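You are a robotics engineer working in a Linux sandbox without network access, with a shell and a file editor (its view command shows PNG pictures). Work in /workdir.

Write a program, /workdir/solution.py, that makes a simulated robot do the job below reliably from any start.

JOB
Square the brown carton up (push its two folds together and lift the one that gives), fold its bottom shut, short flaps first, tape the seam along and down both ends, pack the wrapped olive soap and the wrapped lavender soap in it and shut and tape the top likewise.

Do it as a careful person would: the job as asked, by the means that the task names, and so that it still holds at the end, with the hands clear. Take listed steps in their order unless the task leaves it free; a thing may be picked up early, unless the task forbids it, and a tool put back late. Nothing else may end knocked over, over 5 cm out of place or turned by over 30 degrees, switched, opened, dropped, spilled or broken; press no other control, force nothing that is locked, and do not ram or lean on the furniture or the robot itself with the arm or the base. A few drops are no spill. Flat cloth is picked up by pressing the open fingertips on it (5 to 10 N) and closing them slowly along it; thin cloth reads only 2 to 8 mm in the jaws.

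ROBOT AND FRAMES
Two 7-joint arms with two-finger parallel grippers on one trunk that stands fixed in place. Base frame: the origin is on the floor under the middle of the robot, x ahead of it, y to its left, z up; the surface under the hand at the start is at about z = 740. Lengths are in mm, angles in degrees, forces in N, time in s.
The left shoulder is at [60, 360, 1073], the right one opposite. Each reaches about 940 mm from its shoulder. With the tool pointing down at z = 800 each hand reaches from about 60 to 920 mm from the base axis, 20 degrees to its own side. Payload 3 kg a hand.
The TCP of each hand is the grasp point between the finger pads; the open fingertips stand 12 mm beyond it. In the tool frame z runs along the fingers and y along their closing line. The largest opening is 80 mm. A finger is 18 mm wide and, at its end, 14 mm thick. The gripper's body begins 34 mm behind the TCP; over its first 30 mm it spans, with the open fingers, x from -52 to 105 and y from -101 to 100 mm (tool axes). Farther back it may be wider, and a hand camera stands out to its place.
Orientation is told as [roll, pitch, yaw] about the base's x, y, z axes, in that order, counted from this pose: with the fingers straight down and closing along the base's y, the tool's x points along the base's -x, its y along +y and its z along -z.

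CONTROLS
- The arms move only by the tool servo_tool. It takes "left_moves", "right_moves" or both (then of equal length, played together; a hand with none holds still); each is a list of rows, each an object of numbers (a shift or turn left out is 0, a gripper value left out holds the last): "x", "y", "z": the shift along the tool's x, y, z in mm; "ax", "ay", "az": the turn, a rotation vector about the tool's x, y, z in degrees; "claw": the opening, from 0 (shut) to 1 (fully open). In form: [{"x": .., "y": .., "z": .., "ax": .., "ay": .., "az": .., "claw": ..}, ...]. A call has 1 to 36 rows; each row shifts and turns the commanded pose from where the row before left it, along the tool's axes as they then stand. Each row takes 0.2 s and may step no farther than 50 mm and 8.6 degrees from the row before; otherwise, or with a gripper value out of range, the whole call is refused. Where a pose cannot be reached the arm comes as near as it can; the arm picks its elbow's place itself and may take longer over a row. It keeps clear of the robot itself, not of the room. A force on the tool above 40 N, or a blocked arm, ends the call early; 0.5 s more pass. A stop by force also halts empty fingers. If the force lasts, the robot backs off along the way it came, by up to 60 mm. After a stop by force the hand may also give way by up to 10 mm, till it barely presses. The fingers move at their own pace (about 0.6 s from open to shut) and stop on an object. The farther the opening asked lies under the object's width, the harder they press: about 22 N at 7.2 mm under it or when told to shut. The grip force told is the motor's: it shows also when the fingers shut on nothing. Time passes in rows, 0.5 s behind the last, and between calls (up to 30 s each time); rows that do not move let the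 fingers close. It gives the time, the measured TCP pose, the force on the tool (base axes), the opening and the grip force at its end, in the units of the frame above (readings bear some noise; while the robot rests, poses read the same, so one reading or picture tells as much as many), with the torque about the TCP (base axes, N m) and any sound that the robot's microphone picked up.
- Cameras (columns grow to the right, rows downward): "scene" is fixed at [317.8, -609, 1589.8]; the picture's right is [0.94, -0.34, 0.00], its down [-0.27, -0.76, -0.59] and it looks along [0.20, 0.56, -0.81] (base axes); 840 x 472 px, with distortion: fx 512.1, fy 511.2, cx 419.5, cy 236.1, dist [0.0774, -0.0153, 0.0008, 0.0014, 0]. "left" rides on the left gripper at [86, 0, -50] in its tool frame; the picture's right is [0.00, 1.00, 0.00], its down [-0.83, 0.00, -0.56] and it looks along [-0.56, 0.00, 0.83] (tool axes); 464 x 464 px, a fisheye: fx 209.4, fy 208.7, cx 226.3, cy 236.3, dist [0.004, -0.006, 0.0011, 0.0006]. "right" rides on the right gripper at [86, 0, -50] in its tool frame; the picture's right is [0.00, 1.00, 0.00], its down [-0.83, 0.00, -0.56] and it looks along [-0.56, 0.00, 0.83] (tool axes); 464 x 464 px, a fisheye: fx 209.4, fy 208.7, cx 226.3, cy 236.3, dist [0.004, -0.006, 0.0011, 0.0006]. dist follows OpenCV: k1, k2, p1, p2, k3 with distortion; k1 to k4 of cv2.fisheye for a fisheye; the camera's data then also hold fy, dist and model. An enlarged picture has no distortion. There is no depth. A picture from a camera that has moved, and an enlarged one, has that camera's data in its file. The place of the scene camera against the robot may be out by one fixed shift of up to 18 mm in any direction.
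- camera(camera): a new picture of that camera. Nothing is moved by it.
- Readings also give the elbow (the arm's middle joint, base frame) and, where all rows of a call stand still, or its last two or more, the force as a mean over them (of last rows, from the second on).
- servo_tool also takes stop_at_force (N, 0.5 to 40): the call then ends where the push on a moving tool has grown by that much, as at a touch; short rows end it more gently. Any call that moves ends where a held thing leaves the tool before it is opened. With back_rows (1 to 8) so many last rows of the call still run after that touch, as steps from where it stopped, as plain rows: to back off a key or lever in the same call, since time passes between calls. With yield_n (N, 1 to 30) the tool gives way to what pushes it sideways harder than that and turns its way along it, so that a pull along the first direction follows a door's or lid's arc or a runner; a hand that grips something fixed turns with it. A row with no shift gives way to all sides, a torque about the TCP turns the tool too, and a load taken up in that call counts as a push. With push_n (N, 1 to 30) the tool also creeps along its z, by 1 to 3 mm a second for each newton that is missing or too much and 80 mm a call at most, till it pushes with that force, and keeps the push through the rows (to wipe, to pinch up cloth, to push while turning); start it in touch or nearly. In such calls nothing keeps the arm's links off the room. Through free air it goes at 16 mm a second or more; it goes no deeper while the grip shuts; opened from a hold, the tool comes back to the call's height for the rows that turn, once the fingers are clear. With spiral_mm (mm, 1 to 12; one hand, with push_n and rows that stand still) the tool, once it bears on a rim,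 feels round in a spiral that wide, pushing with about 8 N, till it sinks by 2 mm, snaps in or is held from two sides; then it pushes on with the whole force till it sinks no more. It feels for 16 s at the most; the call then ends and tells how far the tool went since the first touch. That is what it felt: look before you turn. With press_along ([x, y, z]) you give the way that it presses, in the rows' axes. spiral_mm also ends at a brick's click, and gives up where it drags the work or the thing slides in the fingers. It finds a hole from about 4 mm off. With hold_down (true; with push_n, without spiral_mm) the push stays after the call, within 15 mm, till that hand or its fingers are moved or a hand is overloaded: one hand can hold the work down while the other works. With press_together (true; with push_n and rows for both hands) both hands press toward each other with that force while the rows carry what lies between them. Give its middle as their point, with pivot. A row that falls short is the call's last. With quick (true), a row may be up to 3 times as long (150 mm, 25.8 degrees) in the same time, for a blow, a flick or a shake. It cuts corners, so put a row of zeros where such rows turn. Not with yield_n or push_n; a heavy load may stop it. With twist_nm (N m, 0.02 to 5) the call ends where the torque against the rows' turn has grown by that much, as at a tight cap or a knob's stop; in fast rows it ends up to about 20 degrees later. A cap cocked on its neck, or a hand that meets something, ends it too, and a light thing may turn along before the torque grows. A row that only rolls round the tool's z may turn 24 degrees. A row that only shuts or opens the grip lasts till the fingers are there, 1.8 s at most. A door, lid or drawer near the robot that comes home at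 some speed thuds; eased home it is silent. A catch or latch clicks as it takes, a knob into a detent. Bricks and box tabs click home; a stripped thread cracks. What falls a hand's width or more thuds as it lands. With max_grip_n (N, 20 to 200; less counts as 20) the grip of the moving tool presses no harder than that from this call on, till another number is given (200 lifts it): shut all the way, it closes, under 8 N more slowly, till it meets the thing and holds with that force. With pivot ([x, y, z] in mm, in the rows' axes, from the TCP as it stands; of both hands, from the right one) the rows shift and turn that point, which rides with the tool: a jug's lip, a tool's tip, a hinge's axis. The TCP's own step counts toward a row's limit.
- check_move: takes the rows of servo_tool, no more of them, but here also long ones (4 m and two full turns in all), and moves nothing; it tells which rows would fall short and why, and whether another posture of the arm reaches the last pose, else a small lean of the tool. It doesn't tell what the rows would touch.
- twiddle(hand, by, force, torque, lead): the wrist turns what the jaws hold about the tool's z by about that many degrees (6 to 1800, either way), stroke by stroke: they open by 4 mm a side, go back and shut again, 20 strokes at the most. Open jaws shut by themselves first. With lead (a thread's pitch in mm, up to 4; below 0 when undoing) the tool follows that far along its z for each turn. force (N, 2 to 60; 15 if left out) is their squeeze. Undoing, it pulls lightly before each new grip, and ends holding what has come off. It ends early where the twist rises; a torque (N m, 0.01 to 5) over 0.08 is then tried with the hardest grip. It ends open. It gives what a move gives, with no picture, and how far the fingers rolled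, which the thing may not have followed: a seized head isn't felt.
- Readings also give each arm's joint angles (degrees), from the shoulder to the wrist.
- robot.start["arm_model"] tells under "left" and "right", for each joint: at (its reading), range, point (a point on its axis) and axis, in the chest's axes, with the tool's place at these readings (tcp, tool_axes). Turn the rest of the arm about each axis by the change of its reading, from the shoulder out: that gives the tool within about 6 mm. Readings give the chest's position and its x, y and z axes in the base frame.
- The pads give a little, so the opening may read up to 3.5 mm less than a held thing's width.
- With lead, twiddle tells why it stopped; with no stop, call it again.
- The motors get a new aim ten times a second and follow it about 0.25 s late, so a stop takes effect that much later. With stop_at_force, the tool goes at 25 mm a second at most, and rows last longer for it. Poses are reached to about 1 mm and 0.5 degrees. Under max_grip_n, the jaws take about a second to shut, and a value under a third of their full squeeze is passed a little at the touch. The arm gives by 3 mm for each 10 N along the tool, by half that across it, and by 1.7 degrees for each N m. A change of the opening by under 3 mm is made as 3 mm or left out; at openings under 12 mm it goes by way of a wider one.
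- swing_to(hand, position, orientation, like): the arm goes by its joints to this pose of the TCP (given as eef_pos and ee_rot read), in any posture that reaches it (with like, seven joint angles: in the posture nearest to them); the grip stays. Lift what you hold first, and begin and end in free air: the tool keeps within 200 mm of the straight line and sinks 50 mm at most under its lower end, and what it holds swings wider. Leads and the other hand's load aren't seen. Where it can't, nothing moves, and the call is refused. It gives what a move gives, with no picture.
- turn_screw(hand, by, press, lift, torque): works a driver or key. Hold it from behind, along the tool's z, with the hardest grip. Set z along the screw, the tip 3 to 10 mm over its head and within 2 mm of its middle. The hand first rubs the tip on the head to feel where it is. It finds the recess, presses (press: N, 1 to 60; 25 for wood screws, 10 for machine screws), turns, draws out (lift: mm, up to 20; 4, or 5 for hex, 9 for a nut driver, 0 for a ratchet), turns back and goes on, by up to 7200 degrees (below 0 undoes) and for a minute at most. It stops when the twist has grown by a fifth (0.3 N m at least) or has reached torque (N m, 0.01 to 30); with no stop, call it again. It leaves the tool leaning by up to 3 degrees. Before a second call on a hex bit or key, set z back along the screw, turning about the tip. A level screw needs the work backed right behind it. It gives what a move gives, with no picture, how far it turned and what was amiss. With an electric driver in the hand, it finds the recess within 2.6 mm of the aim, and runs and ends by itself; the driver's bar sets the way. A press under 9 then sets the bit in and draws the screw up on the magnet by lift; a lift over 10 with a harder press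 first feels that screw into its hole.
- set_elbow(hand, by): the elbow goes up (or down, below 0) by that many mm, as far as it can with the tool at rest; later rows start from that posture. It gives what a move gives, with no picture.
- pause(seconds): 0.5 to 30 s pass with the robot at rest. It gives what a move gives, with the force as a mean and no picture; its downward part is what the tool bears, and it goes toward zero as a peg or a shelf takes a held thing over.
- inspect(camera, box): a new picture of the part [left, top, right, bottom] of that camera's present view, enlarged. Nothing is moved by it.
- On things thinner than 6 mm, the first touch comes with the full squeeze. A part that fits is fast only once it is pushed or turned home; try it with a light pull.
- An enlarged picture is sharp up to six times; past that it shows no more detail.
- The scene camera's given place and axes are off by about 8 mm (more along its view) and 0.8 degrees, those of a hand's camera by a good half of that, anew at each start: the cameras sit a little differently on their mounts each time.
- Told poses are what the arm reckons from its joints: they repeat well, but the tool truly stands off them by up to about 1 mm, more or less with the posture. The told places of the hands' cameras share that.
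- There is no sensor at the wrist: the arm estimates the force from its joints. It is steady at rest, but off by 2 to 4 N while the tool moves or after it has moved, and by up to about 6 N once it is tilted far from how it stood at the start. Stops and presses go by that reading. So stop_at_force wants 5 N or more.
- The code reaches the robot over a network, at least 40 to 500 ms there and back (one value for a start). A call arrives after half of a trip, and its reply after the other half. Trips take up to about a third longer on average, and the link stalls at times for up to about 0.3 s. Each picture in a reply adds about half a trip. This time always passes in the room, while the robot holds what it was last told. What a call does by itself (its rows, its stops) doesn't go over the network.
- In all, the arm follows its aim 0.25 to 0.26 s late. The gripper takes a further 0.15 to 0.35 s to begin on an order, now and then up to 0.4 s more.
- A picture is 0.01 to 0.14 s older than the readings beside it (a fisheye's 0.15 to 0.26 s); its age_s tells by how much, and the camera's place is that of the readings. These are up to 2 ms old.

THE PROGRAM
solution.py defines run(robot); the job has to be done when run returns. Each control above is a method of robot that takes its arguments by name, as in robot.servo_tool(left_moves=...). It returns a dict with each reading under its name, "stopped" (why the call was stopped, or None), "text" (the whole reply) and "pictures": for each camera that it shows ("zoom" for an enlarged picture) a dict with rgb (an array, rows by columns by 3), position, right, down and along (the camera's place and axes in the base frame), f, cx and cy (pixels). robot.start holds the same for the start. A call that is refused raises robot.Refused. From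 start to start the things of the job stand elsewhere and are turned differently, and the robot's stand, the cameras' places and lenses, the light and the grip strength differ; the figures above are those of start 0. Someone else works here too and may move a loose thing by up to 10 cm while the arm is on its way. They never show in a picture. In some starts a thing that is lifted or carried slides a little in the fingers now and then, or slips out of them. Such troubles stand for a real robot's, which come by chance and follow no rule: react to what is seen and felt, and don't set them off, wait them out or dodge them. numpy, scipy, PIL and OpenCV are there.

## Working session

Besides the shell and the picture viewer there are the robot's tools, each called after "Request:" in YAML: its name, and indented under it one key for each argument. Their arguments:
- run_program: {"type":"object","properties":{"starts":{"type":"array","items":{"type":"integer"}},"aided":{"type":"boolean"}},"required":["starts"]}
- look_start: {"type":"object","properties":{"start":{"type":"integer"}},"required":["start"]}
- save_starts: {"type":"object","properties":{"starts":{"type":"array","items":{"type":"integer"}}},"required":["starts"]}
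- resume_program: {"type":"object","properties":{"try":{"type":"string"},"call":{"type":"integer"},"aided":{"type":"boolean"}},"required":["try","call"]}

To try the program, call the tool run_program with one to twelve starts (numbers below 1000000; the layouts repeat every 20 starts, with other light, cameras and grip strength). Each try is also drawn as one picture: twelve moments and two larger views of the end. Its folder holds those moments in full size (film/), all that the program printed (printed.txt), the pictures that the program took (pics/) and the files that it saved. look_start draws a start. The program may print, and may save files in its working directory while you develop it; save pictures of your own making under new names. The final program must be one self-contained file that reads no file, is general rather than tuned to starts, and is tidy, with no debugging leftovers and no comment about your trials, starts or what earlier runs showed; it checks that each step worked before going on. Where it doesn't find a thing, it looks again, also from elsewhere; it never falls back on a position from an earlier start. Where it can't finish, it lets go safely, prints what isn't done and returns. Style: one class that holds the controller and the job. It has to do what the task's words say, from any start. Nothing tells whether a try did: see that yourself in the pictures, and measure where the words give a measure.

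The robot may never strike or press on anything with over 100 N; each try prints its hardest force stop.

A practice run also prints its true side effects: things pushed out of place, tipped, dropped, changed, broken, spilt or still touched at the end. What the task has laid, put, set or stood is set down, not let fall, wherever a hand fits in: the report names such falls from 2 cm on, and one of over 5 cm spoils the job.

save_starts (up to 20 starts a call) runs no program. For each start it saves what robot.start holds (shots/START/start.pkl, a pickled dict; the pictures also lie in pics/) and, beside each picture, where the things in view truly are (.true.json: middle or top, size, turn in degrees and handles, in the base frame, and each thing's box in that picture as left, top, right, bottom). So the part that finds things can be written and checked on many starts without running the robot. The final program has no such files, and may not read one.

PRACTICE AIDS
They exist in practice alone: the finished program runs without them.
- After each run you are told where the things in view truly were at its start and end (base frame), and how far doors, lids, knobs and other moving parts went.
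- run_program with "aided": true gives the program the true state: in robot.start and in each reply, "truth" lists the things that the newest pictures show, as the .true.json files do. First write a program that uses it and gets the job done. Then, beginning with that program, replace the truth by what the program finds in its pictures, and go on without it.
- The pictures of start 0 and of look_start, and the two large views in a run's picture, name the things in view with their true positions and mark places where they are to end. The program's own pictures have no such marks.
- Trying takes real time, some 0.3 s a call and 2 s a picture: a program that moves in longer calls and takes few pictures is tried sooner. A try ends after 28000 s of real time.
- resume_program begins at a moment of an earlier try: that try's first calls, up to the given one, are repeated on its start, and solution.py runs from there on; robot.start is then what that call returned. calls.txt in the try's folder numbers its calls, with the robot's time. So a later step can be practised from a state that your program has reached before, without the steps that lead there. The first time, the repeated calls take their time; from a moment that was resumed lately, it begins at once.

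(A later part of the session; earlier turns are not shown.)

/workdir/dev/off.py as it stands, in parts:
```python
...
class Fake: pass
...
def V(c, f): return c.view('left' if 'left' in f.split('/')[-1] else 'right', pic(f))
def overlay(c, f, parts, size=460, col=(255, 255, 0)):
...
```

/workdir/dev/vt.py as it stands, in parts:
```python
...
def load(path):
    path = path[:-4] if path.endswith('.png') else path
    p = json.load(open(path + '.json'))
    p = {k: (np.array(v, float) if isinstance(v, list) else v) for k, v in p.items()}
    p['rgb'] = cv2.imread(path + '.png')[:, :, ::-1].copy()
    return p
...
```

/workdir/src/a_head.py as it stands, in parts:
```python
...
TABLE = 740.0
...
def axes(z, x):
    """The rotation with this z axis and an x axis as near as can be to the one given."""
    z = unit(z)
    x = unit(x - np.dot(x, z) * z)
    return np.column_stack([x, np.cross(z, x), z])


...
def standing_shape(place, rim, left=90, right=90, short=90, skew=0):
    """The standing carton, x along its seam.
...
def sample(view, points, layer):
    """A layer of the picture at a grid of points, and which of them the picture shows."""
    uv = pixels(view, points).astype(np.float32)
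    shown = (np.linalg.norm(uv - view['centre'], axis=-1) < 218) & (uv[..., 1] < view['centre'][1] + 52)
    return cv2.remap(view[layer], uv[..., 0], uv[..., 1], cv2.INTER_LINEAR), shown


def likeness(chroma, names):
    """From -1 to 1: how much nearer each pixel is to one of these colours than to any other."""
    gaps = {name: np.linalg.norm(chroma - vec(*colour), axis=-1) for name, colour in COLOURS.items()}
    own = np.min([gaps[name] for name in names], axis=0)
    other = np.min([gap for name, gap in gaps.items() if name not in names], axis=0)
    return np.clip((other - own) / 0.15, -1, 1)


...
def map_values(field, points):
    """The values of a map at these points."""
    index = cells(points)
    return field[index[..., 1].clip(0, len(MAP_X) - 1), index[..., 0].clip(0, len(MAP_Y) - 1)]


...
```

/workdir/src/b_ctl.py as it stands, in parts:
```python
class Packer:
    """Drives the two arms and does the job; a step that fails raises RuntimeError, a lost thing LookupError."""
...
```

Request:
run_program:
  starts: [142,144,145,146,147,148,149,150,151,158,162,172]

```text
start 142: the program ran to its end; ended at 760 s after 400 calls; force stops 0; side effects: none; picture: runs/081_start142/film.png
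truly, at the start (base frame, mm): brown carton middle [429.0, -122.0, 742.0], turned -79.0 degrees; wrapped olive soap middle [454.0, 96.0, 760.0], turned -77.0 degrees; brown carton inside top [385.0, -130.0, 818.0], turned -79.0 degrees; wrapped lavender soap middle [667.0, 69.0, 760.0], turned -112.0 degrees; brown carton back wall middle [458.0, -269.0, 751.0], turned to 178.0 degrees (shut 90.0, open 0.0); brown carton back top flap middle [545.0, -252.0, 751.0], turned to 0.0 degrees (shut 90.0, open 0.0); brown carton back bottom flap middle [371.0, -286.0, 751.0], turned to 0.0 degrees (shut 90.0, open 0.0); brown carton front top flap middle [516.0, -104.0, 742.0], turned to 0.0 degrees (shut 90.0, open 0.0); brown carton left wall middle [422.0, -87.0, 748.0], turned to 2.0 degrees (shut 90.0, open 0.0); brown carton front bottom flap middle [342.0, -139.0, 742.0], turned to 0.0 degrees (shut 90.0, open 0.0); brown carton left top flap middle [506.0, -71.0, 748.0], turned to 0.0 degrees (shut 90.0, open 0.0); brown carton left bottom flap middle [339.0, -103.0, 748.0], turned to 0.0 degrees (shut 90.0, open 0.0); red tape gun middle [589.0, -586.0, 769.0], turned 10.0 degrees; leaflet middle [898.0, -183.0, 873.0], turned -108.0 degrees
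truly, at the end (base frame, mm): brown carton middle [573.0, 27.0, 792.0], turned -174.0 degrees; brown carton left top flap middle [637.0, 111.0, 839.0], turned to 90.0 degrees (shut 90.0, open 0.0); brown carton right top flap middle [490.0, 96.0, 839.0], turned to 90.0 degrees (shut 90.0, open 0.0); brown carton back top flap middle [558.0, 142.0, 843.0], turned to 90.3 degrees (shut 90.0, open 0.0); brown carton front top flap middle [569.0, 65.0, 843.0], turned to 90.3 degrees (shut 90.0, open 0.0); brown carton left wall middle [675.0, 116.0, 792.0], turned to 89.1 degrees (shut 90.0, open 0.0); brown carton right wall middle [452.0, 92.0, 792.0], turned to 89.1 degrees (shut 90.0, open 0.0); brown carton back wall middle [554.0, 180.0, 792.0], turned to 90.9 degrees (shut 90.0, open 0.0)
truly, parts that move: brown carton back wall turns from 90 (shut) to 0 (open) degrees: 178 at the start, 45.2 to 178 on the way, 90.9 at the end; brown carton back top flap turns from 90 (shut) to 0 (open) degrees: 0 at the start, -82.9 to 90.3 on the way, 90.3 at the end; brown carton back bottom flap turns from 90 (shut) to 0 (open) degrees: 0 at the start, -81 to 90.3 on the way, 90 at the end; brown carton front top flap turns from 90 (shut) to 0 (open) degrees: 0 at the start, -80.5 to 90.3 on the way, 90.3 at the end; brown carton left wall turns from 90 (shut) to 0 (open) degrees: 2 at the start, 2 to 134.8 on the way, 89.1 at the end; brown carton front bottom flap turns from 90 (shut) to 0 (open) degrees: 0 at the start, -83.3 to 90.3 on the way, 90 at the end; brown carton left top flap turns from 90 (shut) to 0 (open) degrees: 0 at the start, 0 to 165.9 on the way, 90 at the end; brown carton left bottom flap turns from 90 (shut) to 0 (open) degrees: 0 at the start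, 0 to 164 on the way, 89.7 at the end
The carton is packed and taped shut.

start 144: the program ran to its end; ended at 1120 s after 559 calls; force stops 1, the hardest at 40 N; side effects: none; picture: runs/081_start144/film.png
truly, at the start (base frame, mm): brown carton middle [674.0, -240.0, 742.0], turned -96.0 degrees; wrapped olive soap middle [557.0, 168.0, 760.0], turned -151.0 degrees; brown carton inside top [630.0, -235.0, 818.0], turned -96.0 degrees; wrapped lavender soap middle [591.0, 14.0, 760.0], turned 161.0 degrees; brown carton back bottom flap middle [570.0, -380.0, 751.0], turned to 0.0 degrees (shut 90.0, open 0.0); brown carton front bottom flap middle [586.0, -231.0, 742.0], turned to 0.0 degrees (shut 90.0, open 0.0); brown carton back wall middle [658.0, -389.0, 751.0], turned to 178.0 degrees (shut 90.0, open 0.0); brown carton left bottom flap middle [594.0, -196.0, 748.0], turned to 0.0 degrees (shut 90.0, open 0.0); brown carton left wall middle [678.0, -205.0, 748.0], turned to 2.0 degrees (shut 90.0, open 0.0); brown carton back top flap middle [747.0, -399.0, 751.0], turned to 0.0 degrees (shut 90.0, open 0.0); brown carton front top flap middle [763.0, -250.0, 742.0], turned to 0.0 degrees (shut 90.0, open 0.0); red tape gun middle [639.0, -636.0, 769.0], turned 10.0 degrees; brown carton left top flap middle [763.0, -215.0, 748.0], turned to 0.0 degrees (shut 90.0, open 0.0)
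truly, at the end (base frame, mm): brown carton middle [574.0, 37.0, 792.0], turned -176.0 degrees; brown carton right top flap middle [492.0, 109.0, 839.0], turned to 90.0 degrees (shut 90.0, open 0.0); brown carton left top flap middle [639.0, 118.0, 839.0], turned to 90.0 degrees (shut 90.0, open 0.0); brown carton front top flap middle [571.0, 75.0, 843.0], turned to 90.3 degrees (shut 90.0, open 0.0); brown carton right wall middle [454.0, 105.0, 792.0], turned to 87.9 degrees (shut 90.0, open 0.0); brown carton back top flap middle [560.0, 152.0, 843.0], turned to 90.3 degrees (shut 90.0, open 0.0); brown carton left wall middle [677.0, 122.0, 792.0], turned to 87.9 degrees (shut 90.0, open 0.0); brown carton back wall middle [557.0, 190.0, 792.0], turned to 92.1 degrees (shut 90.0, open 0.0)
truly, parts that move: brown carton back bottom flap turns from 90 (shut) to 0 (open) degrees: 0 at the start, -83 to 90.3 on the way, 90 at the end; brown carton front bottom flap turns from 90 (shut) to 0 (open) degrees: 0 at the start, -82.3 to 90.3 on the way, 90 at the end; brown carton back wall turns from 90 (shut) to 0 (open) degrees: 178 at the start, 45.1 to 178 on the way, 92.1 at the end; brown carton left bottom flap turns from 90 (shut) to 0 (open) degrees: 0 at the start, 0 to 167.7 on the way, 89.7 at the end; brown carton left wall turns from 90 (shut) to 0 (open) degrees: 2 at the start, 2 to 134.9 on the way, 87.9 at the end; brown carton back top flap turns from 90 (shut) to 0 (open) degrees: 0 at the start, -83.1 to 90.3 on the way, 90.3 at the end; brown carton front top flap turns from 90 (shut) to 0 (open) degrees: 0 at the start, -80.7 to 90.3 on the way, 90.3 at the end; brown carton left top flap turns from 90 (shut) to 0 (open) degrees: 0 at the start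, 0 to 167.2 on the way, 90 at the end
Trying again, as the long flaps do not fold in.
Trying again, as the left hand does not get through.
Trying again, as the right hand does not get through.
The carton is packed and taped shut.

start 145: the program ran to its end; ended at 850 s after 424 calls; force stops 0; side effects: none; picture: runs/081_start145/film.png
truly, at the start (base frame, mm): brown carton middle [481.0, 44.0, 742.0], turned -103.0 degrees; wrapped olive soap middle [489.0, 226.0, 760.0], turned 164.0 degrees; brown carton inside top [438.0, 54.0, 818.0], turned -103.0 degrees; wrapped lavender soap middle [676.0, 146.0, 760.0], turned 125.0 degrees; brown carton back top flap middle [535.0, -121.0, 751.0], turned to 0.0 degrees (shut 90.0, open 0.0); brown carton back wall middle [449.0, -102.0, 751.0], turned to 178.0 degrees (shut 90.0, open 0.0); brown carton right top flap middle [524.0, -155.0, 744.0], turned to -0.0 degrees (shut 90.0, open 0.0); brown carton right wall middle [441.0, -137.0, 744.0], turned to 2.0 degrees (shut 90.0, open 0.0); brown carton back bottom flap middle [362.0, -83.0, 751.0], turned to 0.0 degrees (shut 90.0, open 0.0); brown carton front top flap middle [568.0, 25.0, 742.0], turned to 0.0 degrees (shut 90.0, open 0.0); brown carton right bottom flap middle [358.0, -118.0, 744.0], turned to -0.0 degrees (shut 90.0, open 0.0); brown carton left top flap middle [572.0, 60.0, 748.0], turned to 0.0 degrees (shut 90.0, open 0.0); brown carton left wall middle [489.0, 78.0, 748.0], turned to 2.0 degrees (shut 90.0, open 0.0); brown carton front bottom flap middle [394.0, 63.0, 742.0], turned to 0.0 degrees (shut 90.0, open 0.0); brown carton left bottom flap middle [406.0, 97.0, 748.0], turned to 0.0 degrees (shut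 90.0, open 0.0)
truly, at the end (base frame, mm): brown carton middle [571.0, 32.0, 792.0], turned -175.0 degrees; brown carton left top flap middle [635.0, 114.0, 839.0], turned to 90.0 degrees (shut 90.0, open 0.0); brown carton right top flap middle [488.0, 102.0, 839.0], turned to 90.0 degrees (shut 90.0, open 0.0); brown carton back top flap middle [556.0, 146.0, 843.0], turned to 90.3 degrees (shut 90.0, open 0.0); brown carton front top flap middle [568.0, 70.0, 843.0], turned to 90.3 degrees (shut 90.0, open 0.0); brown carton left wall middle [673.0, 119.0, 792.0], turned to 88.2 degrees (shut 90.0, open 0.0); brown carton right wall middle [451.0, 97.0, 792.0], turned to 88.2 degrees (shut 90.0, open 0.0); brown carton back wall middle [552.0, 184.0, 792.0], turned to 91.9 degrees (shut 90.0, open 0.0); brown carton front bottom flap middle [568.0, 70.0, 742.0], turned to 90.0 degrees (shut 90.0, open 0.0); leaflet middle [939.0, -96.0, 873.0], turned -93.0 degrees
truly, parts that move: brown carton back top flap turns from 90 (shut) to 0 (open) degrees: 0 at the start, -84.2 to 90.3 on the way, 90.3 at the end; brown carton back wall turns from 90 (shut) to 0 (open) degrees: 178 at the start, 45.2 to 178 on the way, 91.9 at the end; brown carton right top flap turns from 90 (shut) to 0 (open) degrees: -0 at the start, -0 to 167.7 on the way, 90 at the end; brown carton right wall turns from 90 (shut) to 0 (open) degrees: 2 at the start, 2 to 134.8 on the way, 88.2 at the end; brown carton back bottom flap turns from 90 (shut) to 0 (open) degrees: 0 at the start, -81.6 to 90.3 on the way, 90 at the end; brown carton front top flap turns from 90 (shut) to 0 (open) degrees: 0 at the start, -81.2 to 90.3 on the way, 90.3 at the end; brown carton right bottom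 flap turns from 90 (shut) to 0 (open) degrees: -0 at the start, -0 to 166 on the way, 89.7 at the end; brown carton left top flap turns from 90 (shut) to 0 (open) degrees: 0 at the start, 0 to 165.9 on the way, 90 at the end
Trying again, as the gun has slid in the fingers.
The carton is packed and taped shut.

start 146: the program ran to its end; ended at 761 s after 379 calls; force stops 0; side effects: none; picture: runs/081_start146/film.png
truly, at the start (base frame, mm): brown carton middle [649.0, -23.0, 742.0], turned -90.0 degrees; wrapped olive soap middle [513.0, 224.0, 760.0], turned -121.0 degrees; brown carton inside top [604.0, -23.0, 818.0], turned -90.0 degrees; wrapped lavender soap middle [751.0, 186.0, 760.0], turned 110.0 degrees; brown carton back bottom flap middle [560.0, -173.0, 751.0], turned to 0.0 degrees (shut 90.0, open 0.0); brown carton back wall middle [649.0, -173.0, 751.0], turned to 178.0 degrees (shut 90.0, open 0.0); brown carton back top flap middle [738.0, -173.0, 751.0], turned to 0.0 degrees (shut 90.0, open 0.0); brown carton front bottom flap middle [560.0, -24.0, 742.0], turned to 0.0 degrees (shut 90.0, open 0.0); brown carton left bottom flap middle [564.0, 12.0, 748.0], turned to 0.0 degrees (shut 90.0, open 0.0); red tape gun middle [689.0, -486.0, 769.0], turned 10.0 degrees; brown carton left wall middle [649.0, 12.0, 748.0], turned to 2.0 degrees (shut 90.0, open 0.0); brown carton front top flap middle [738.0, -23.0, 742.0], turned to 0.0 degrees (shut 90.0, open 0.0); brown carton left top flap middle [734.0, 12.0, 748.0], turned to 0.0 degrees (shut 90.0, open 0.0)
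truly, at the end (base frame, mm): brown carton middle [582.0, 32.0, 792.0], turned -175.0 degrees; brown carton left top flap middle [646.0, 113.0, 839.0], turned to 90.0 degrees (shut 90.0, open 0.0); brown carton right top flap middle [499.0, 104.0, 839.0], turned to 90.0 degrees (shut 90.0, open 0.0); brown carton left wall middle [684.0, 118.0, 792.0], turned to 87.7 degrees (shut 90.0, open 0.0); brown carton front top flap middle [578.0, 70.0, 843.0], turned to 90.3 degrees (shut 90.0, open 0.0); brown carton back top flap middle [566.0, 147.0, 843.0], turned to 90.3 degrees (shut 90.0, open 0.0); brown carton right wall middle [461.0, 100.0, 792.0], turned to 87.7 degrees (shut 90.0, open 0.0); brown carton back wall middle [563.0, 185.0, 792.0], turned to 92.3 degrees (shut 90.0, open 0.0)
truly, parts that move: brown carton back bottom flap turns from 90 (shut) to 0 (open) degrees: 0 at the start, -82.4 to 90.3 on the way, 90 at the end; brown carton back wall turns from 90 (shut) to 0 (open) degrees: 178 at the start, 45 to 178 on the way, 92.3 at the end; brown carton back top flap turns from 90 (shut) to 0 (open) degrees: 0 at the start, -83.5 to 90.3 on the way, 90.3 at the end; brown carton front bottom flap turns from 90 (shut) to 0 (open) degrees: 0 at the start, -82.2 to 90.3 on the way, 90 at the end; brown carton left bottom flap turns from 90 (shut) to 0 (open) degrees: 0 at the start, 0 to 166.2 on the way, 89.7 at the end; brown carton left wall turns from 90 (shut) to 0 (open) degrees: 2 at the start, 2 to 135 on the way, 87.7 at the end; brown carton front top flap turns from 90 (shut) to 0 (open) degrees: 0 at the start, -81.3 to 90.3 on the way, 90.3 at the end; brown carton left top flap turns from 90 (shut) to 0 (open) degrees: 0 at the start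, 0 to 168.3 on the way, 90 at the end
The carton is packed and taped shut.

start 147: the program ran to its end; ended at 873 s after 401 calls; force stops 0; side effects: none; picture: runs/081_start147/film.png
truly, at the start (base frame, mm): brown carton middle [588.0, -140.0, 742.0], turned -61.0 degrees; wrapped olive soap middle [393.0, 98.0, 760.0], turned -108.0 degrees; brown carton inside top [549.0, -161.0, 818.0], turned -61.0 degrees; wrapped lavender soap middle [564.0, 72.0, 760.0], turned -34.0 degrees; brown carton back bottom flap middle [583.0, -314.0, 751.0], turned to 0.0 degrees (shut 90.0, open 0.0); brown carton right bottom flap middle [604.0, -343.0, 744.0], turned to -0.0 degrees (shut 90.0, open 0.0); brown carton back wall middle [661.0, -271.0, 751.0], turned to 178.0 degrees (shut 90.0, open 0.0); brown carton right wall middle [678.0, -301.0, 744.0], turned to 2.0 degrees (shut 90.0, open 0.0); brown carton back top flap middle [738.0, -227.0, 751.0], turned to 0.0 degrees (shut 90.0, open 0.0); brown carton right top flap middle [752.0, -260.0, 744.0], turned to -0.0 degrees (shut 90.0, open 0.0); brown carton front bottom flap middle [510.0, -183.0, 742.0], turned to 0.0 degrees (shut 90.0, open 0.0); red tape gun middle [539.0, -586.0, 769.0], turned 10.0 degrees; brown carton left bottom flap middle [497.0, -150.0, 748.0], turned to 0.0 degrees (shut 90.0, open 0.0); brown carton left wall middle [571.0, -109.0, 748.0], turned to 2.0 degrees (shut 90.0, open 0.0); brown carton front top flap middle [665.0, -96.0, 742.0], turned to 0.0 degrees (shut 90.0, open 0.0); brown carton left top flap middle [645.0, -68.0, 748.0], turned to 0.0 degrees (shut 90.0, open 0.0)
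truly, at the end (base frame, mm): brown carton middle [572.0, 36.0, 792.0], turned -175.0 degrees; brown carton right top flap middle [489.0, 106.0, 839.0], turned to 90.0 degrees (shut 90.0, open 0.0); brown carton left top flap middle [636.0, 117.0, 839.0], turned to 90.0 degrees (shut 90.0, open 0.0); brown carton front top flap middle [569.0, 74.0, 843.0], turned to 90.3 degrees (shut 90.0, open 0.0); brown carton right wall middle [451.0, 102.0, 792.0], turned to 87.9 degrees (shut 90.0, open 0.0); brown carton left wall middle [674.0, 122.0, 792.0], turned to 87.9 degrees (shut 90.0, open 0.0); brown carton back top flap middle [557.0, 150.0, 843.0], turned to 90.3 degrees (shut 90.0, open 0.0); brown carton back wall middle [553.0, 188.0, 792.0], turned to 92.1 degrees (shut 90.0, open 0.0); brown carton front bottom flap middle [569.0, 74.0, 742.0], turned to 90.0 degrees (shut 90.0, open 0.0); leaflet middle [900.0, -110.0, 873.0], turned -81.0 degrees
truly, parts that move: brown carton back bottom flap turns from 90 (shut) to 0 (open) degrees: 0 at the start, -82 to 90.3 on the way, 90 at the end; brown carton right bottom flap turns from 90 (shut) to 0 (open) degrees: -0 at the start, -0 to 169.3 on the way, 89.7 at the end; brown carton back wall turns from 90 (shut) to 0 (open) degrees: 178 at the start, 45.2 to 178 on the way, 92.1 at the end; brown carton right wall turns from 90 (shut) to 0 (open) degrees: 2 at the start, 2 to 134.8 on the way, 87.9 at the end; brown carton back top flap turns from 90 (shut) to 0 (open) degrees: 0 at the start, -82.3 to 90.3 on the way, 90.3 at the end; brown carton right top flap turns from 90 (shut) to 0 (open) degrees: -0 at the start, -0 to 164.8 on the way, 90 at the end; brown carton front bottom flap turns from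 90 (shut) to 0 (open) degrees: 0 at the start, -80.4 to 90.3 on the way, 90 at the end; brown carton left bottom flap turns from 90 (shut) to 0 (open) degrees: 0 at the start, 0 to 166.3 on the way, 89.7 at the end
The carton is packed and taped shut.

start 148: the program ran to its end; ended at 797 s after 428 calls; force stops 0; side effects: none; picture: runs/081_start148/film.png
truly, at the start (base frame, mm): brown carton middle [482.0, -224.0, 742.0], turned -104.0 degrees; wrapped olive soap middle [336.0, 56.0, 760.0], turned -75.0 degrees; brown carton inside top [438.0, -214.0, 818.0], turned -104.0 degrees; wrapped lavender soap middle [468.0, 101.0, 760.0], turned -117.0 degrees; brown carton back top flap middle [533.0, -391.0, 751.0], turned to 0.0 degrees (shut 90.0, open 0.0); leaflet middle [794.0, -300.0, 873.0], turned -90.0 degrees; brown carton back wall middle [446.0, -370.0, 751.0], turned to 178.0 degrees (shut 90.0, open 0.0); brown carton front top flap middle [568.0, -245.0, 742.0], turned to 0.0 degrees (shut 90.0, open 0.0); brown carton left top flap middle [573.0, -210.0, 748.0], turned to 0.0 degrees (shut 90.0, open 0.0); brown carton left wall middle [490.0, -190.0, 748.0], turned to 2.0 degrees (shut 90.0, open 0.0); brown carton back bottom flap middle [360.0, -349.0, 751.0], turned to 0.0 degrees (shut 90.0, open 0.0); red tape gun middle [489.0, -636.0, 769.0], turned 10.0 degrees; brown carton right bottom flap middle [355.0, -384.0, 744.0], turned to -0.0 degrees (shut 90.0, open 0.0); brown carton front bottom flap middle [395.0, -203.0, 742.0], turned to 0.0 degrees (shut 90.0, open 0.0); brown carton left bottom flap middle [408.0, -170.0, 748.0], turned to 0.0 degrees (shut 90.0, open 0.0)
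truly, at the end (base frame, mm): brown carton middle [571.0, 35.0, 792.0], turned -174.0 degrees; brown carton left top flap middle [634.0, 118.0, 839.0], turned to 90.0 degrees (shut 90.0, open 0.0); brown carton right top flap middle [488.0, 105.0, 839.0], turned to 90.0 degrees (shut 90.0, open 0.0); brown carton front top flap middle [567.0, 73.0, 843.0], turned to 90.3 degrees (shut 90.0, open 0.0); brown carton back top flap middle [555.0, 150.0, 843.0], turned to 90.3 degrees (shut 90.0, open 0.0); brown carton left wall middle [672.0, 123.0, 792.0], turned to 88.3 degrees (shut 90.0, open 0.0); brown carton right wall middle [450.0, 100.0, 792.0], turned to 88.3 degrees (shut 90.0, open 0.0); brown carton back wall middle [551.0, 188.0, 792.0], turned to 91.7 degrees (shut 90.0, open 0.0)
truly, parts that move: brown carton back top flap turns from 90 (shut) to 0 (open) degrees: 0 at the start, -83.9 to 90.3 on the way, 90.3 at the end; brown carton back wall turns from 90 (shut) to 0 (open) degrees: 178 at the start, 45.1 to 178 on the way, 91.7 at the end; brown carton front top flap turns from 90 (shut) to 0 (open) degrees: 0 at the start, -80.8 to 90.3 on the way, 90.3 at the end; brown carton left top flap turns from 90 (shut) to 0 (open) degrees: 0 at the start, 0 to 165.2 on the way, 90 at the end; brown carton left wall turns from 90 (shut) to 0 (open) degrees: 2 at the start, 2 to 134.9 on the way, 88.3 at the end; brown carton back bottom flap turns from 90 (shut) to 0 (open) degrees: 0 at the start, -82.4 to 90.3 on the way, 90 at the end; brown carton right bottom flap turns from 90 (shut) to 0 (open) degrees: -0 at the start, -0 to 168.7 on the way, 89.7 at the end; brown carton front bottom flap turns from 90 (shut) to 0 (open) degrees: 0 at the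 start, -81.9 to 90.3 on the way, 90 at the end
Trying again, as the fingers lose the soap.
The carton is packed and taped shut.

start 149: the program ran to its end; ended at 1006 s after 479 calls; force stops 0; side effects: none; picture: runs/081_start149/film.png
truly, at the start (base frame, mm): wrapped olive soap middle [302.0, 89.0, 760.0], turned 90.0 degrees; brown carton inside top [526.0, 21.0, 818.0], turned -118.0 degrees; wrapped lavender soap middle [476.0, 214.0, 760.0], turned 121.0 degrees; leaflet middle [833.0, -186.0, 873.0], turned -101.0 degrees; brown carton back top flap middle [574.0, -174.0, 751.0], turned to 0.0 degrees (shut 90.0, open 0.0); brown carton left bottom flap middle [506.0, 71.0, 748.0], turned to 0.0 degrees (shut 90.0, open 0.0); brown carton front top flap middle [644.0, -42.0, 742.0], turned to 0.0 degrees (shut 90.0, open 0.0); brown carton right top flap middle [554.0, -203.0, 744.0], turned to -0.0 degrees (shut 90.0, open 0.0); brown carton left top flap middle [657.0, -9.0, 748.0], turned to 0.0 degrees (shut 90.0, open 0.0); brown carton back wall middle [495.0, -133.0, 751.0], turned to 178.0 degrees (shut 90.0, open 0.0); brown carton front bottom flap middle [487.0, 41.0, 742.0], turned to 0.0 degrees (shut 90.0, open 0.0); brown carton right wall middle [479.0, -164.0, 744.0], turned to 2.0 degrees (shut 90.0, open 0.0); brown carton left wall middle [582.0, 31.0, 748.0], turned to 2.0 degrees (shut 90.0, open 0.0); brown carton back bottom flap middle [417.0, -91.0, 751.0], turned to 0.0 degrees (shut 90.0, open 0.0); brown carton right bottom flap middle [404.0, -124.0, 744.0], turned to -0.0 degrees (shut 90.0, open 0.0)
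truly, at the end (base frame, mm): brown carton middle [575.0, 30.0, 792.0], turned -174.0 degrees; brown carton left top flap middle [638.0, 113.0, 839.0], turned to 90.0 degrees (shut 90.0, open 0.0); brown carton right top flap middle [491.0, 98.0, 839.0], turned to 90.0 degrees (shut 90.0, open 0.0); brown carton front top flap middle [570.0, 68.0, 843.0], turned to 90.3 degrees (shut 90.0, open 0.0); brown carton back top flap middle [559.0, 144.0, 843.0], turned to 90.3 degrees (shut 90.0, open 0.0); brown carton left wall middle [676.0, 118.0, 792.0], turned to 88.7 degrees (shut 90.0, open 0.0); brown carton right wall middle [454.0, 94.0, 792.0], turned to 88.7 degrees (shut 90.0, open 0.0); brown carton back wall middle [555.0, 182.0, 792.0], turned to 91.3 degrees (shut 90.0, open 0.0)
truly, parts that move: brown carton back top flap turns from 90 (shut) to 0 (open) degrees: 0 at the start, -82.1 to 90.3 on the way, 90.3 at the end; brown carton left bottom flap turns from 90 (shut) to 0 (open) degrees: 0 at the start, 0 to 164.4 on the way, 89.7 at the end; brown carton front top flap turns from 90 (shut) to 0 (open) degrees: 0 at the start, -80.4 to 90.3 on the way, 90.3 at the end; brown carton right top flap turns from 90 (shut) to 0 (open) degrees: -0 at the start, -0 to 162.5 on the way, 90 at the end; brown carton left top flap turns from 90 (shut) to 0 (open) degrees: 0 at the start, 0 to 169.3 on the way, 90 at the end; brown carton back wall turns from 90 (shut) to 0 (open) degrees: 178 at the start, 45 to 178 on the way, 91.3 at the end; brown carton front bottom flap turns from 90 (shut) to 0 (open) degrees: 0 at the start, -80.5 to 90.3 on the way, 90 at the end; brown carton right wall turns from 90 (shut) to 0 (open) degrees: 2 at the start,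 2 to 135 on the way, 88.7 at the end
Trying again, as the gun has slid in the fingers.
The carton is packed and taped shut.

start 150: the program ran to its end; ended at 396 s after 233 calls; force stops 0; side effects: none; picture: runs/081_start150/film.png
truly, at the start (base frame, mm): brown carton middle [629.0, -208.0, 742.0], turned -24.0 degrees; wrapped olive soap middle [597.0, 107.0, 760.0], turned -73.0 degrees; brown carton inside top [611.0, -249.0, 818.0], turned -24.0 degrees; wrapped lavender soap middle [708.0, 37.0, 760.0], turned -80.0 degrees; brown carton left bottom flap middle [562.0, -272.0, 748.0], turned to 0.0 degrees (shut 90.0, open 0.0); brown carton front bottom flap middle [593.0, -290.0, 742.0], turned to 0.0 degrees (shut 90.0, open 0.0); brown carton left wall middle [597.0, -194.0, 748.0], turned to 2.0 degrees (shut 90.0, open 0.0); brown carton back bottom flap middle [730.0, -350.0, 751.0], turned to 0.0 degrees (shut 90.0, open 0.0); brown carton left top flap middle [631.0, -117.0, 748.0], turned to 0.0 degrees (shut 90.0, open 0.0); brown carton front top flap middle [665.0, -127.0, 742.0], turned to 0.0 degrees (shut 90.0, open 0.0); brown carton back wall middle [766.0, -269.0, 751.0], turned to 178.0 degrees (shut 90.0, open 0.0); brown carton back top flap middle [802.0, -188.0, 751.0], turned to 0.0 degrees (shut 90.0, open 0.0); brown carton right top flap middle [833.0, -206.0, 744.0], turned to -0.0 degrees (shut 90.0, open 0.0); red tape gun middle [689.0, -636.0, 769.0], turned 10.0 degrees; folded blue t-shirt middle [666.0, 910.0, 791.0], turned -90.0 degrees
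truly, at the end (base frame, mm): brown carton middle [589.0, 46.0, 866.0], turned 16.0 degrees; wrapped olive soap middle [703.0, 310.0, 760.0], turned 1.0 degrees; brown carton inside top [569.0, 120.0, 911.0], turned 16.0 degrees; wrapped lavender soap middle [705.0, 400.0, 760.0], turned 1.0 degrees; brown carton front bottom flap middle [597.0, 20.0, 944.0], turned to -45.3 degrees (shut 90.0, open 0.0); brown carton left bottom flap middle [465.0, 92.0, 951.0], turned to 0.0 degrees (shut 90.0, open 0.0); brown carton right bottom flap middle [681.0, 151.0, 951.0], turned to 0.0 degrees (shut 90.0, open 0.0); brown carton back bottom flap middle [550.0, 223.0, 944.0], turned to -46.1 degrees (shut 90.0, open 0.0); brown carton left wall middle [465.0, 92.0, 866.0], turned to 86.4 degrees (shut 90.0, open 0.0); brown carton back wall middle [557.0, 196.0, 866.0], turned to 93.6 degrees (shut 90.0, open 0.0); brown carton right wall middle [681.0, 151.0, 866.0], turned to 86.4 degrees (shut 90.0, open 0.0); brown carton front top flap middle [589.0, 47.0, 778.0], turned to 0.7 degrees (shut 90.0, open 0.0); brown carton left top flap middle [466.0, 92.0, 782.0], turned to 0.3 degrees (shut 90.0, open 0.0); brown carton back top flap middle [557.0, 196.0, 778.0], turned to 0.7 degrees (shut 90.0, open 0.0); brown carton right top flap middle [681.0, 151.0, 782.0], turned to -0.0 degrees (shut 90.0, open 0.0)
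truly, parts that move: brown carton left bottom flap turns from 90 (shut) to 0 (open) degrees: 0 at the start, 0 to 0 on the way, 0 at the end; brown carton front bottom flap turns from 90 (shut) to 0 (open) degrees: 0 at the start, -82.1 to 0.1 on the way, -45.3 at the end; brown carton left wall turns from 90 (shut) to 0 (open) degrees: 2 at the start, 2 to 135 on the way, 86.4 at the end; brown carton back bottom flap turns from 90 (shut) to 0 (open) degrees: 0 at the start, -83.8 to 0.2 on the way, -46.1 at the end; brown carton left top flap turns from 90 (shut) to 0 (open) degrees: 0 at the start, 0 to 0.4 on the way, 0.3 at the end; brown carton front top flap turns from 90 (shut) to 0 (open) degrees: 0 at the start, 0 to 1.1 on the way, 0.7 at the end; brown carton back wall turns from 90 (shut) to 0 (open) degrees: 178 at the start, 45 to 178 on the way, 93.6 at the end; brown carton back top flap turns from 90 (shut) to 0 (open) degrees: 0 at the start, -0.4 to 0.8 on the way, 0.7 at the end
Trying again, as the long flaps do not stay open.
Trying again, as the long flaps do not stay open.
Trying again, as the long flaps do not stay open.
Trying again, as the long flaps do not stay open.
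Trying again, as the long flaps do not stay open.
Stopping, as the long flaps do not stay open. Not done: folding the bottom shut, taping the bottom, turning the carton over, packing the soaps, folding the top shut, taping the top.

start 151: the program ran to its end; ended at 857 s after 410 calls; force stops 0; side effects: none; picture: runs/081_start151/film.png
truly, at the start (base frame, mm): wrapped olive soap middle [524.0, 220.0, 760.0], turned 8.0 degrees; brown carton inside top [659.0, -51.0, 818.0], turned -85.0 degrees; wrapped lavender soap middle [729.0, 239.0, 760.0], turned 95.0 degrees; brown carton back bottom flap middle [627.0, -204.0, 751.0], turned to 0.0 degrees (shut 90.0, open 0.0); brown carton right bottom flap middle [633.0, -238.0, 744.0], turned to -0.0 degrees (shut 90.0, open 0.0); brown carton back wall middle [715.0, -196.0, 751.0], turned to 178.0 degrees (shut 90.0, open 0.0); brown carton front bottom flap middle [615.0, -54.0, 742.0], turned to 0.0 degrees (shut 90.0, open 0.0); brown carton right wall middle [718.0, -232.0, 744.0], turned to 2.0 degrees (shut 90.0, open 0.0); brown carton left bottom flap middle [616.0, -19.0, 748.0], turned to 0.0 degrees (shut 90.0, open 0.0); brown carton left wall middle [700.0, -12.0, 748.0], turned to 2.0 degrees (shut 90.0, open 0.0); brown carton back top flap middle [804.0, -189.0, 751.0], turned to 0.0 degrees (shut 90.0, open 0.0); brown carton right top flap middle [803.0, -225.0, 744.0], turned to -0.0 degrees (shut 90.0, open 0.0); brown carton front top flap middle [792.0, -40.0, 742.0], turned to 0.0 degrees (shut 90.0, open 0.0); brown carton left top flap middle [785.0, -5.0, 748.0], turned to 0.0 degrees (shut 90.0, open 0.0); red tape gun middle [689.0, -486.0, 769.0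], turned 10.0 degrees; leaflet middle [960.0, -31.0, 873.0], turned -80.0 degrees
truly, at the end (base frame, mm): brown carton middle [615.0, 33.0, 792.0], turned -174.0 degrees; brown carton right top flap middle [531.0, 103.0, 839.0], turned to 90.0 degrees (shut 90.0, open 0.0); brown carton left top flap middle [678.0, 115.0, 839.0], turned to 90.0 degrees (shut 90.0, open 0.0); brown carton front top flap middle [612.0, 71.0, 843.0], turned to 90.3 degrees (shut 90.0, open 0.0); brown carton left wall middle [716.0, 120.0, 792.0], turned to 87.4 degrees (shut 90.0, open 0.0); brown carton back top flap middle [597.0, 147.0, 843.0], turned to 90.3 degrees (shut 90.0, open 0.0); brown carton right wall middle [493.0, 98.0, 792.0], turned to 87.4 degrees (shut 90.0, open 0.0); brown carton back wall middle [594.0, 185.0, 792.0], turned to 92.6 degrees (shut 90.0, open 0.0); brown carton front bottom flap middle [612.0, 71.0, 742.0], turned to 90.0 degrees (shut 90.0, open 0.0); leaflet middle [960.0, -31.0, 873.0], turned -80.0 degrees
truly, parts that move: brown carton back bottom flap turns from 90 (shut) to 0 (open) degrees: 0 at the start, -82.4 to 90.3 on the way, 90 at the end; brown carton right bottom flap turns from 90 (shut) to 0 (open) degrees: -0 at the start, -0 to 169.5 on the way, 89.7 at the end; brown carton back wall turns from 90 (shut) to 0 (open) degrees: 178 at the start, 45.1 to 178 on the way, 92.6 at the end; brown carton front bottom flap turns from 90 (shut) to 0 (open) degrees: 0 at the start, -81 to 90.3 on the way, 90 at the end; brown carton right wall turns from 90 (shut) to 0 (open) degrees: 2 at the start, 2 to 134.9 on the way, 87.4 at the end; brown carton left bottom flap turns from 90 (shut) to 0 (open) degrees: 0 at the start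, 0 to 167.1 on the way, 89.7 at the end; brown carton left wall turns from 90 (shut) to 0 (open) degrees: 2 at the start, 2 to 134.9 on the way, 87.4 at the end; brown carton back top flap turns from 90 (shut) to 0 (open) degrees: 0 at the start, -82.4 to 90.3 on the way, 90.3 at the end
Trying again, as the hands do not get through.
The carton is packed and taped shut.

start 158: the program ran to its end; ended at 829 s after 408 calls; force stops 1, the hardest at 40 N; side effects: none; picture: runs/081_start158/film.png
truly, at the start (base frame, mm): brown carton middle [592.0, -258.0, 742.0], turned -82.0 degrees; wrapped olive soap middle [493.0, 34.0, 760.0], turned -84.0 degrees; brown carton inside top [548.0, -264.0, 818.0], turned -82.0 degrees; wrapped lavender soap middle [698.0, 42.0, 760.0], turned 47.0 degrees; brown carton left bottom flap middle [503.0, -235.0, 748.0], turned to 0.0 degrees (shut 90.0, open 0.0); brown carton front bottom flap middle [504.0, -270.0, 742.0], turned to 0.0 degrees (shut 90.0, open 0.0); brown carton back bottom flap middle [524.0, -419.0, 751.0], turned to 0.0 degrees (shut 90.0, open 0.0); brown carton left wall middle [588.0, -224.0, 748.0], turned to 2.0 degrees (shut 90.0, open 0.0); brown carton right bottom flap middle [533.0, -453.0, 744.0], turned to -0.0 degrees (shut 90.0, open 0.0); brown carton back wall middle [612.0, -407.0, 751.0], turned to 178.0 degrees (shut 90.0, open 0.0); brown carton right wall middle [617.0, -442.0, 744.0], turned to 2.0 degrees (shut 90.0, open 0.0); brown carton left top flap middle [672.0, -212.0, 748.0], turned to 0.0 degrees (shut 90.0, open 0.0); brown carton front top flap middle [680.0, -247.0, 742.0], turned to 0.0 degrees (shut 90.0, open 0.0); brown carton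 back top flap middle [700.0, -395.0, 751.0], turned to 0.0 degrees (shut 90.0, open 0.0); brown carton right top flap middle [701.0, -431.0, 744.0], turned to -0.0 degrees (shut 90.0, open 0.0)
truly, at the end (base frame, mm): brown carton middle [570.0, 33.0, 792.0], turned -174.0 degrees; brown carton left top flap middle [633.0, 117.0, 839.0], turned to 90.0 degrees (shut 90.0, open 0.0); brown carton right top flap middle [487.0, 103.0, 839.0], turned to 90.0 degrees (shut 90.0, open 0.0); brown carton back top flap middle [555.0, 148.0, 843.0], turned to 90.3 degrees (shut 90.0, open 0.0); brown carton front top flap middle [566.0, 71.0, 843.0], turned to 90.3 degrees (shut 90.0, open 0.0); brown carton left wall middle [671.0, 122.0, 792.0], turned to 88.8 degrees (shut 90.0, open 0.0); brown carton right wall middle [449.0, 98.0, 792.0], turned to 88.8 degrees (shut 90.0, open 0.0); brown carton back wall middle [551.0, 186.0, 792.0], turned to 91.2 degrees (shut 90.0, open 0.0)
truly, parts that move: brown carton left bottom flap turns from 90 (shut) to 0 (open) degrees: 0 at the start, 0 to 163.6 on the way, 89.7 at the end; brown carton front bottom flap turns from 90 (shut) to 0 (open) degrees: 0 at the start, -82.4 to 90.3 on the way, 90 at the end; brown carton back bottom flap turns from 90 (shut) to 0 (open) degrees: 0 at the start, -81.4 to 90.3 on the way, 90 at the end; brown carton left wall turns from 90 (shut) to 0 (open) degrees: 2 at the start, 2 to 134.8 on the way, 88.8 at the end; brown carton right bottom flap turns from 90 (shut) to 0 (open) degrees: -0 at the start, -0 to 168.6 on the way, 89.7 at the end; brown carton back wall turns from 90 (shut) to 0 (open) degrees: 178 at the start, 45.2 to 178 on the way, 91.2 at the end; brown carton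 right wall turns from 90 (shut) to 0 (open) degrees: 2 at the start, 2 to 134.8 on the way, 88.8 at the end; brown carton left top flap turns from 90 (shut) to 0 (open) degrees: 0 at the start, 0 to 162 on the way, 90 at the end
The carton is packed and taped shut.

start 162: the program ran to its end; ended at 759 s after 402 calls; force stops 0; side effects: none; picture: runs/081_start162/film.png
truly, at the start (base frame, mm): brown carton middle [429.0, -122.0, 742.0], turned -79.0 degrees; wrapped olive soap middle [454.0, 96.0, 760.0], turned -77.0 degrees; brown carton inside top [385.0, -130.0, 818.0], turned -79.0 degrees; wrapped lavender soap middle [667.0, 69.0, 760.0], turned -112.0 degrees; brown carton back wall middle [458.0, -269.0, 751.0], turned to 178.0 degrees (shut 90.0, open 0.0); brown carton back top flap middle [545.0, -252.0, 751.0], turned to 0.0 degrees (shut 90.0, open 0.0); brown carton right wall middle [465.0, -303.0, 744.0], turned to 2.0 degrees (shut 90.0, open 0.0); brown carton front top flap middle [516.0, -105.0, 742.0], turned to 0.0 degrees (shut 90.0, open 0.0); brown carton back bottom flap middle [371.0, -286.0, 751.0], turned to 0.0 degrees (shut 90.0, open 0.0); brown carton left top flap middle [506.0, -71.0, 748.0], turned to 0.0 degrees (shut 90.0, open 0.0); brown carton left wall middle [422.0, -87.0, 748.0], turned to 2.0 degrees (shut 90.0, open 0.0); brown carton right bottom flap middle [381.0, -320.0, 744.0], turned to -0.0 degrees (shut 90.0, open 0.0); brown carton front bottom flap middle [342.0, -139.0, 742.0], turned to 0.0 degrees (shut 90.0, open 0.0); brown carton left bottom flap middle [339.0, -104.0, 748.0], turned to 0.0 degrees (shut 90.0, open 0.0); leaflet middle [898.0, -183.0, 873.0],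 turned -108.0 degrees; red tape gun middle [589.0, -586.0, 769.0], turned 10.0 degrees
truly, at the end (base frame, mm): brown carton middle [575.0, 33.0, 792.0], turned -174.0 degrees; brown carton right top flap middle [492.0, 102.0, 839.0], turned to 90.0 degrees (shut 90.0, open 0.0); brown carton left top flap middle [639.0, 116.0, 839.0], turned to 90.0 degrees (shut 90.0, open 0.0); brown carton front top flap middle [571.0, 71.0, 843.0], turned to 90.3 degrees (shut 90.0, open 0.0); brown carton back top flap middle [560.0, 147.0, 843.0], turned to 90.3 degrees (shut 90.0, open 0.0); brown carton right wall middle [454.0, 97.0, 792.0], turned to 88.7 degrees (shut 90.0, open 0.0); brown carton left wall middle [677.0, 121.0, 792.0], turned to 88.7 degrees (shut 90.0, open 0.0); brown carton back wall middle [556.0, 185.0, 792.0], turned to 91.3 degrees (shut 90.0, open 0.0)
truly, parts that move: brown carton back wall turns from 90 (shut) to 0 (open) degrees: 178 at the start, 45 to 178 on the way, 91.3 at the end; brown carton back top flap turns from 90 (shut) to 0 (open) degrees: 0 at the start, -81.7 to 90.3 on the way, 90.3 at the end; brown carton right wall turns from 90 (shut) to 0 (open) degrees: 2 at the start, 2 to 135 on the way, 88.7 at the end; brown carton front top flap turns from 90 (shut) to 0 (open) degrees: 0 at the start, -81.2 to 90.3 on the way, 90.3 at the end; brown carton back bottom flap turns from 90 (shut) to 0 (open) degrees: 0 at the start, -80.2 to 90.3 on the way, 90 at the end; brown carton left top flap turns from 90 (shut) to 0 (open) degrees: 0 at the start, 0 to 166.7 on the way, 90 at the end; brown carton left wall turns from 90 (shut) to 0 (open) degrees: 2 at the start, 2 to 135 on the way, 88.7 at the end; brown carton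 right bottom flap turns from 90 (shut) to 0 (open) degrees: -0 at the start, -0 to 168.4 on the way, 89.7 at the end
The carton is packed and taped shut.

start 172: the program ran to its end; ended at 804 s after 402 calls; force stops 0; side effects: none; picture: runs/081_start172/film.png
truly, at the start (base frame, mm): brown carton middle [481.0, -221.0, 742.0], turned -87.0 degrees; wrapped olive soap middle [437.0, -49.0, 760.0], turned -1.0 degrees; brown carton inside top [437.0, -223.0, 818.0], turned -87.0 degrees; wrapped lavender soap middle [634.0, 20.0, 760.0], turned 136.0 degrees; brown carton back bottom flap middle [402.0, -376.0, 751.0], turned to 0.0 degrees (shut 90.0, open 0.0); brown carton back wall middle [490.0, -370.0, 751.0], turned to 178.0 degrees (shut 90.0, open 0.0); brown carton back top flap middle [579.0, -365.0, 751.0], turned to 0.0 degrees (shut 90.0, open 0.0); brown carton front bottom flap middle [393.0, -226.0, 742.0], turned to 0.0 degrees (shut 90.0, open 0.0); brown carton left bottom flap middle [395.0, -191.0, 748.0], turned to 0.0 degrees (shut 90.0, open 0.0); brown carton left wall middle [479.0, -186.0, 748.0], turned to 2.0 degrees (shut 90.0, open 0.0); brown carton front top flap middle [570.0, -215.0, 742.0], turned to 0.0 degrees (shut 90.0, open 0.0); brown carton left top flap middle [564.0, -180.0, 748.0], turned to 0.0 degrees (shut 90.0, open 0.0); red tape gun middle [589.0, -586.0, 769.0], turned 10.0 degrees
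truly, at the end (base frame, mm): brown carton middle [569.0, 31.0, 792.0], turned -175.0 degrees; brown carton left top flap middle [634.0, 113.0, 839.0], turned to 90.0 degrees (shut 90.0, open 0.0); brown carton right top flap middle [487.0, 102.0, 839.0], turned to 90.0 degrees (shut 90.0, open 0.0); brown carton back top flap middle [555.0, 146.0, 843.0], turned to 90.3 degrees (shut 90.0, open 0.0); brown carton front top flap middle [566.0, 69.0, 843.0], turned to 90.3 degrees (shut 90.0, open 0.0); brown carton left wall middle [672.0, 118.0, 792.0], turned to 88.4 degrees (shut 90.0, open 0.0); brown carton right wall middle [449.0, 97.0, 792.0], turned to 88.4 degrees (shut 90.0, open 0.0); brown carton back wall middle [552.0, 184.0, 792.0], turned to 91.6 degrees (shut 90.0, open 0.0)
truly, parts that move: brown carton back bottom flap turns from 90 (shut) to 0 (open) degrees: 0 at the start, -80.9 to 90.3 on the way, 90 at the end; brown carton back wall turns from 90 (shut) to 0 (open) degrees: 178 at the start, 45.1 to 178 on the way, 91.6 at the end; brown carton back top flap turns from 90 (shut) to 0 (open) degrees: 0 at the start, -83 to 90.3 on the way, 90.3 at the end; brown carton front bottom flap turns from 90 (shut) to 0 (open) degrees: 0 at the start, -81.4 to 90.3 on the way, 90 at the end; brown carton left bottom flap turns from 90 (shut) to 0 (open) degrees: 0 at the start, 0 to 162.3 on the way, 89.7 at the end; brown carton left wall turns from 90 (shut) to 0 (open) degrees: 2 at the start, 2 to 134.9 on the way, 88.4 at the end; brown carton front top flap turns from 90 (shut) to 0 (open) degrees: 0 at the start, -81.7 to 90.3 on the way, 90.3 at the end; brown carton left top flap turns from 90 (shut) to 0 (open) degrees: 0 at the start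, 0 to 166.4 on the way, 90 at the end
The carton is packed and taped shut.
```

```bash
cd /workdir && export OMP_NUM_THREADS=1 OPENBLAS_NUM_THREADS=1; (python3 dev/reg.py tmp/src_080 old 081_start150 > tmp/o1.txt); python3 dev/reg.py src new 081_start150; echo; cat tmp/o1.txt; cat > tmp/v.py <<'E'
import sys,pickle
exec(open('/workdir/dev/off.py').read())
tag=sys.argv[1]; ims=[]
for a in sys.argv[2:]:
    run,k=a.split(':'); k=int(k)
    r=Fake(); r.start=pickle.load(open('/workdir/shots/0/start.pkl','rb')); c=Packer(r)
    c.__dict__.update(pickle.load(open(f'/workdir/tmp/reg/setup_{run}.pkl','rb')))
    R=pickle.load(open(f'/workdir/tmp/reg/{tag}_{run}.pkl','rb')); k=sorted(R)[k] if k<30 else k
    rim,f,g,files=R[k]; parts=standing_shape(f,rim,*f[3:])
    ims.append(np.hstack([overlay(c,x,parts) for x in files])); row=[]
    for x in files:
        v=V(c,x); Pp=np.vstack(parts); m=(Pp.min(0)+Pp.max(0))/2; r=np.linalg.norm(Pp-m,axis=1).max()*1.15; size=460
        Rr=axes(m-v['position'],v['axes'][:,0]); fo=size/2*np.linalg.norm(m-v['position'])/r
        g=(np.arange(size)-size/2)/fo; rays=np.stack(np.broadcast_arrays(g[None,:],g[:,None],1.0),-1)@Rr.T
        ch,sh=sample(v,v['position']+rays,'chroma'); gl,_=sample(v,v['position']+rays,'glare'); w=np.maximum(likeness(ch,['card','roll']),gl-1)*sh
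        behind = v['position'] + rays * (TABLE - v['position'][2]) / np.minimum(rays[..., 2:], -0.1)
        w = np.minimum(w, np.where(map_values(np.minimum(c.ground,c.obstacles), behind) > 0, 1, 0.2))
        im=cv2.cvtColor(((w+1)*127).astype(np.uint8),cv2.COLOR_GRAY2BGR)
        for p in parts:
            l=(p-v['position'])@Rr; uv=l[:,:2]/l[:,2:]*fo+size/2
            cv2.polylines(im,[cv2.convexHull(np.rint(uv*16).astype(np.int32))],True,(0,0,255),1,cv2.LINE_AA,4)
        row.append(im)
    ims.append(np.hstack(row))
cv2.imwrite('/workdir/tmp/a.jpg',np.vstack(ims))
E
python3 tmp/v.py new 081_start150:-1
```

```text
150 101 917.0 [578.6  71.   37.  -31.4  71.6  90.   18.9] 0.4
150 115 917.0 [571.2 115.4  10.9  14.   10.8   0.   16.6] 0.73
150 127 917.0 [573.7 121.6  13.5 -37.2  56.7   0.    1.3] 0.73
150 136 917.0 [573.5 120.6  13.5 -38.9  55.    0.    1.2] 0.73
150 148 917.0 [571.2 119.3  14.  -45.   55.9   0.    3.7] 0.72
150 157 917.0 [571.  120.   13.9 -44.1  55.4   0.    3.5] 0.71
150 169 917.0 [570.4 120.8  14.6 -46.8  56.5   0.    4.2] 0.71
150 178 917.0 [570.7 120.5  14.8 -46.8  57.    0.    4.1] 0.7
150 190 917.0 [570.7 121.3  15.1 -47.3  56.    0.    4.3] 0.7
150 199 917.0 [571.2 120.8  15.4 -48.3  55.2   0.    4.5] 0.7
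150 211 917.0 [570.9 120.5  15.7 -52.6  57.2   0.    4.5] 0.69
150 220 917.0 [571.  122.7  15.9 -45.8  54.8   0.    4.5] 0.7
150 232 917.0 [570.5 122.8  16.4 -48.6  57.2   0.    4.4] 0.69

calib 247 651 0.33 [-2.59, -3.67, 13.1, -0.28, -0.41, 0.28, 0.93, -0.32, -2.68, -0.13, 0.61, 0.34]
table front 120.0 left 514.0
150 101 917.0 [577.9  71.4  36.  -30.8  72.6  90.   18.1] 0.41
150 115 917.0 [571.6 112.1   8.5  -1.7  11.1   0.   16.2] 0.79
150 127 917.0 [573.6 120.4  13.5 -39.6  54.8   0.    1.4] 0.72
150 136 917.0 [573.7 121.2  14.  -38.4  53.4   0.    1.7] 0.73
150 148 917.0 [571.  119.8  13.5 -44.   56.4   0.    3.1] 0.72
150 157 917.0 [571.1 120.   13.8 -43.8  54.9   0.    3.3] 0.72
150 169 917.0 [570.7 120.8  14.4 -46.3  56.1   0.    3.9] 0.71
150 178 917.0 [570.6 120.9  14.9 -45.1  55.5   0.    4.3] 0.7
150 190 917.0 [570.8 121.6  15.2 -47.2  55.5   0.    4.4] 0.7
150 199 917.0 [571.2 121.8  15.4 -47.1  54.6   0.    4.4] 0.7
150 211 917.0 [571.  120.9  15.8 -50.6  60.3   0.    4.3] 0.69
150 220 917.0 [570.7 123.3  15.7 -44.2  56.5   0.    4.4] 0.7
150 232 917.0 [570.7 122.8  16.8 -46.6  59.6   0.    4.6] 0.69
```

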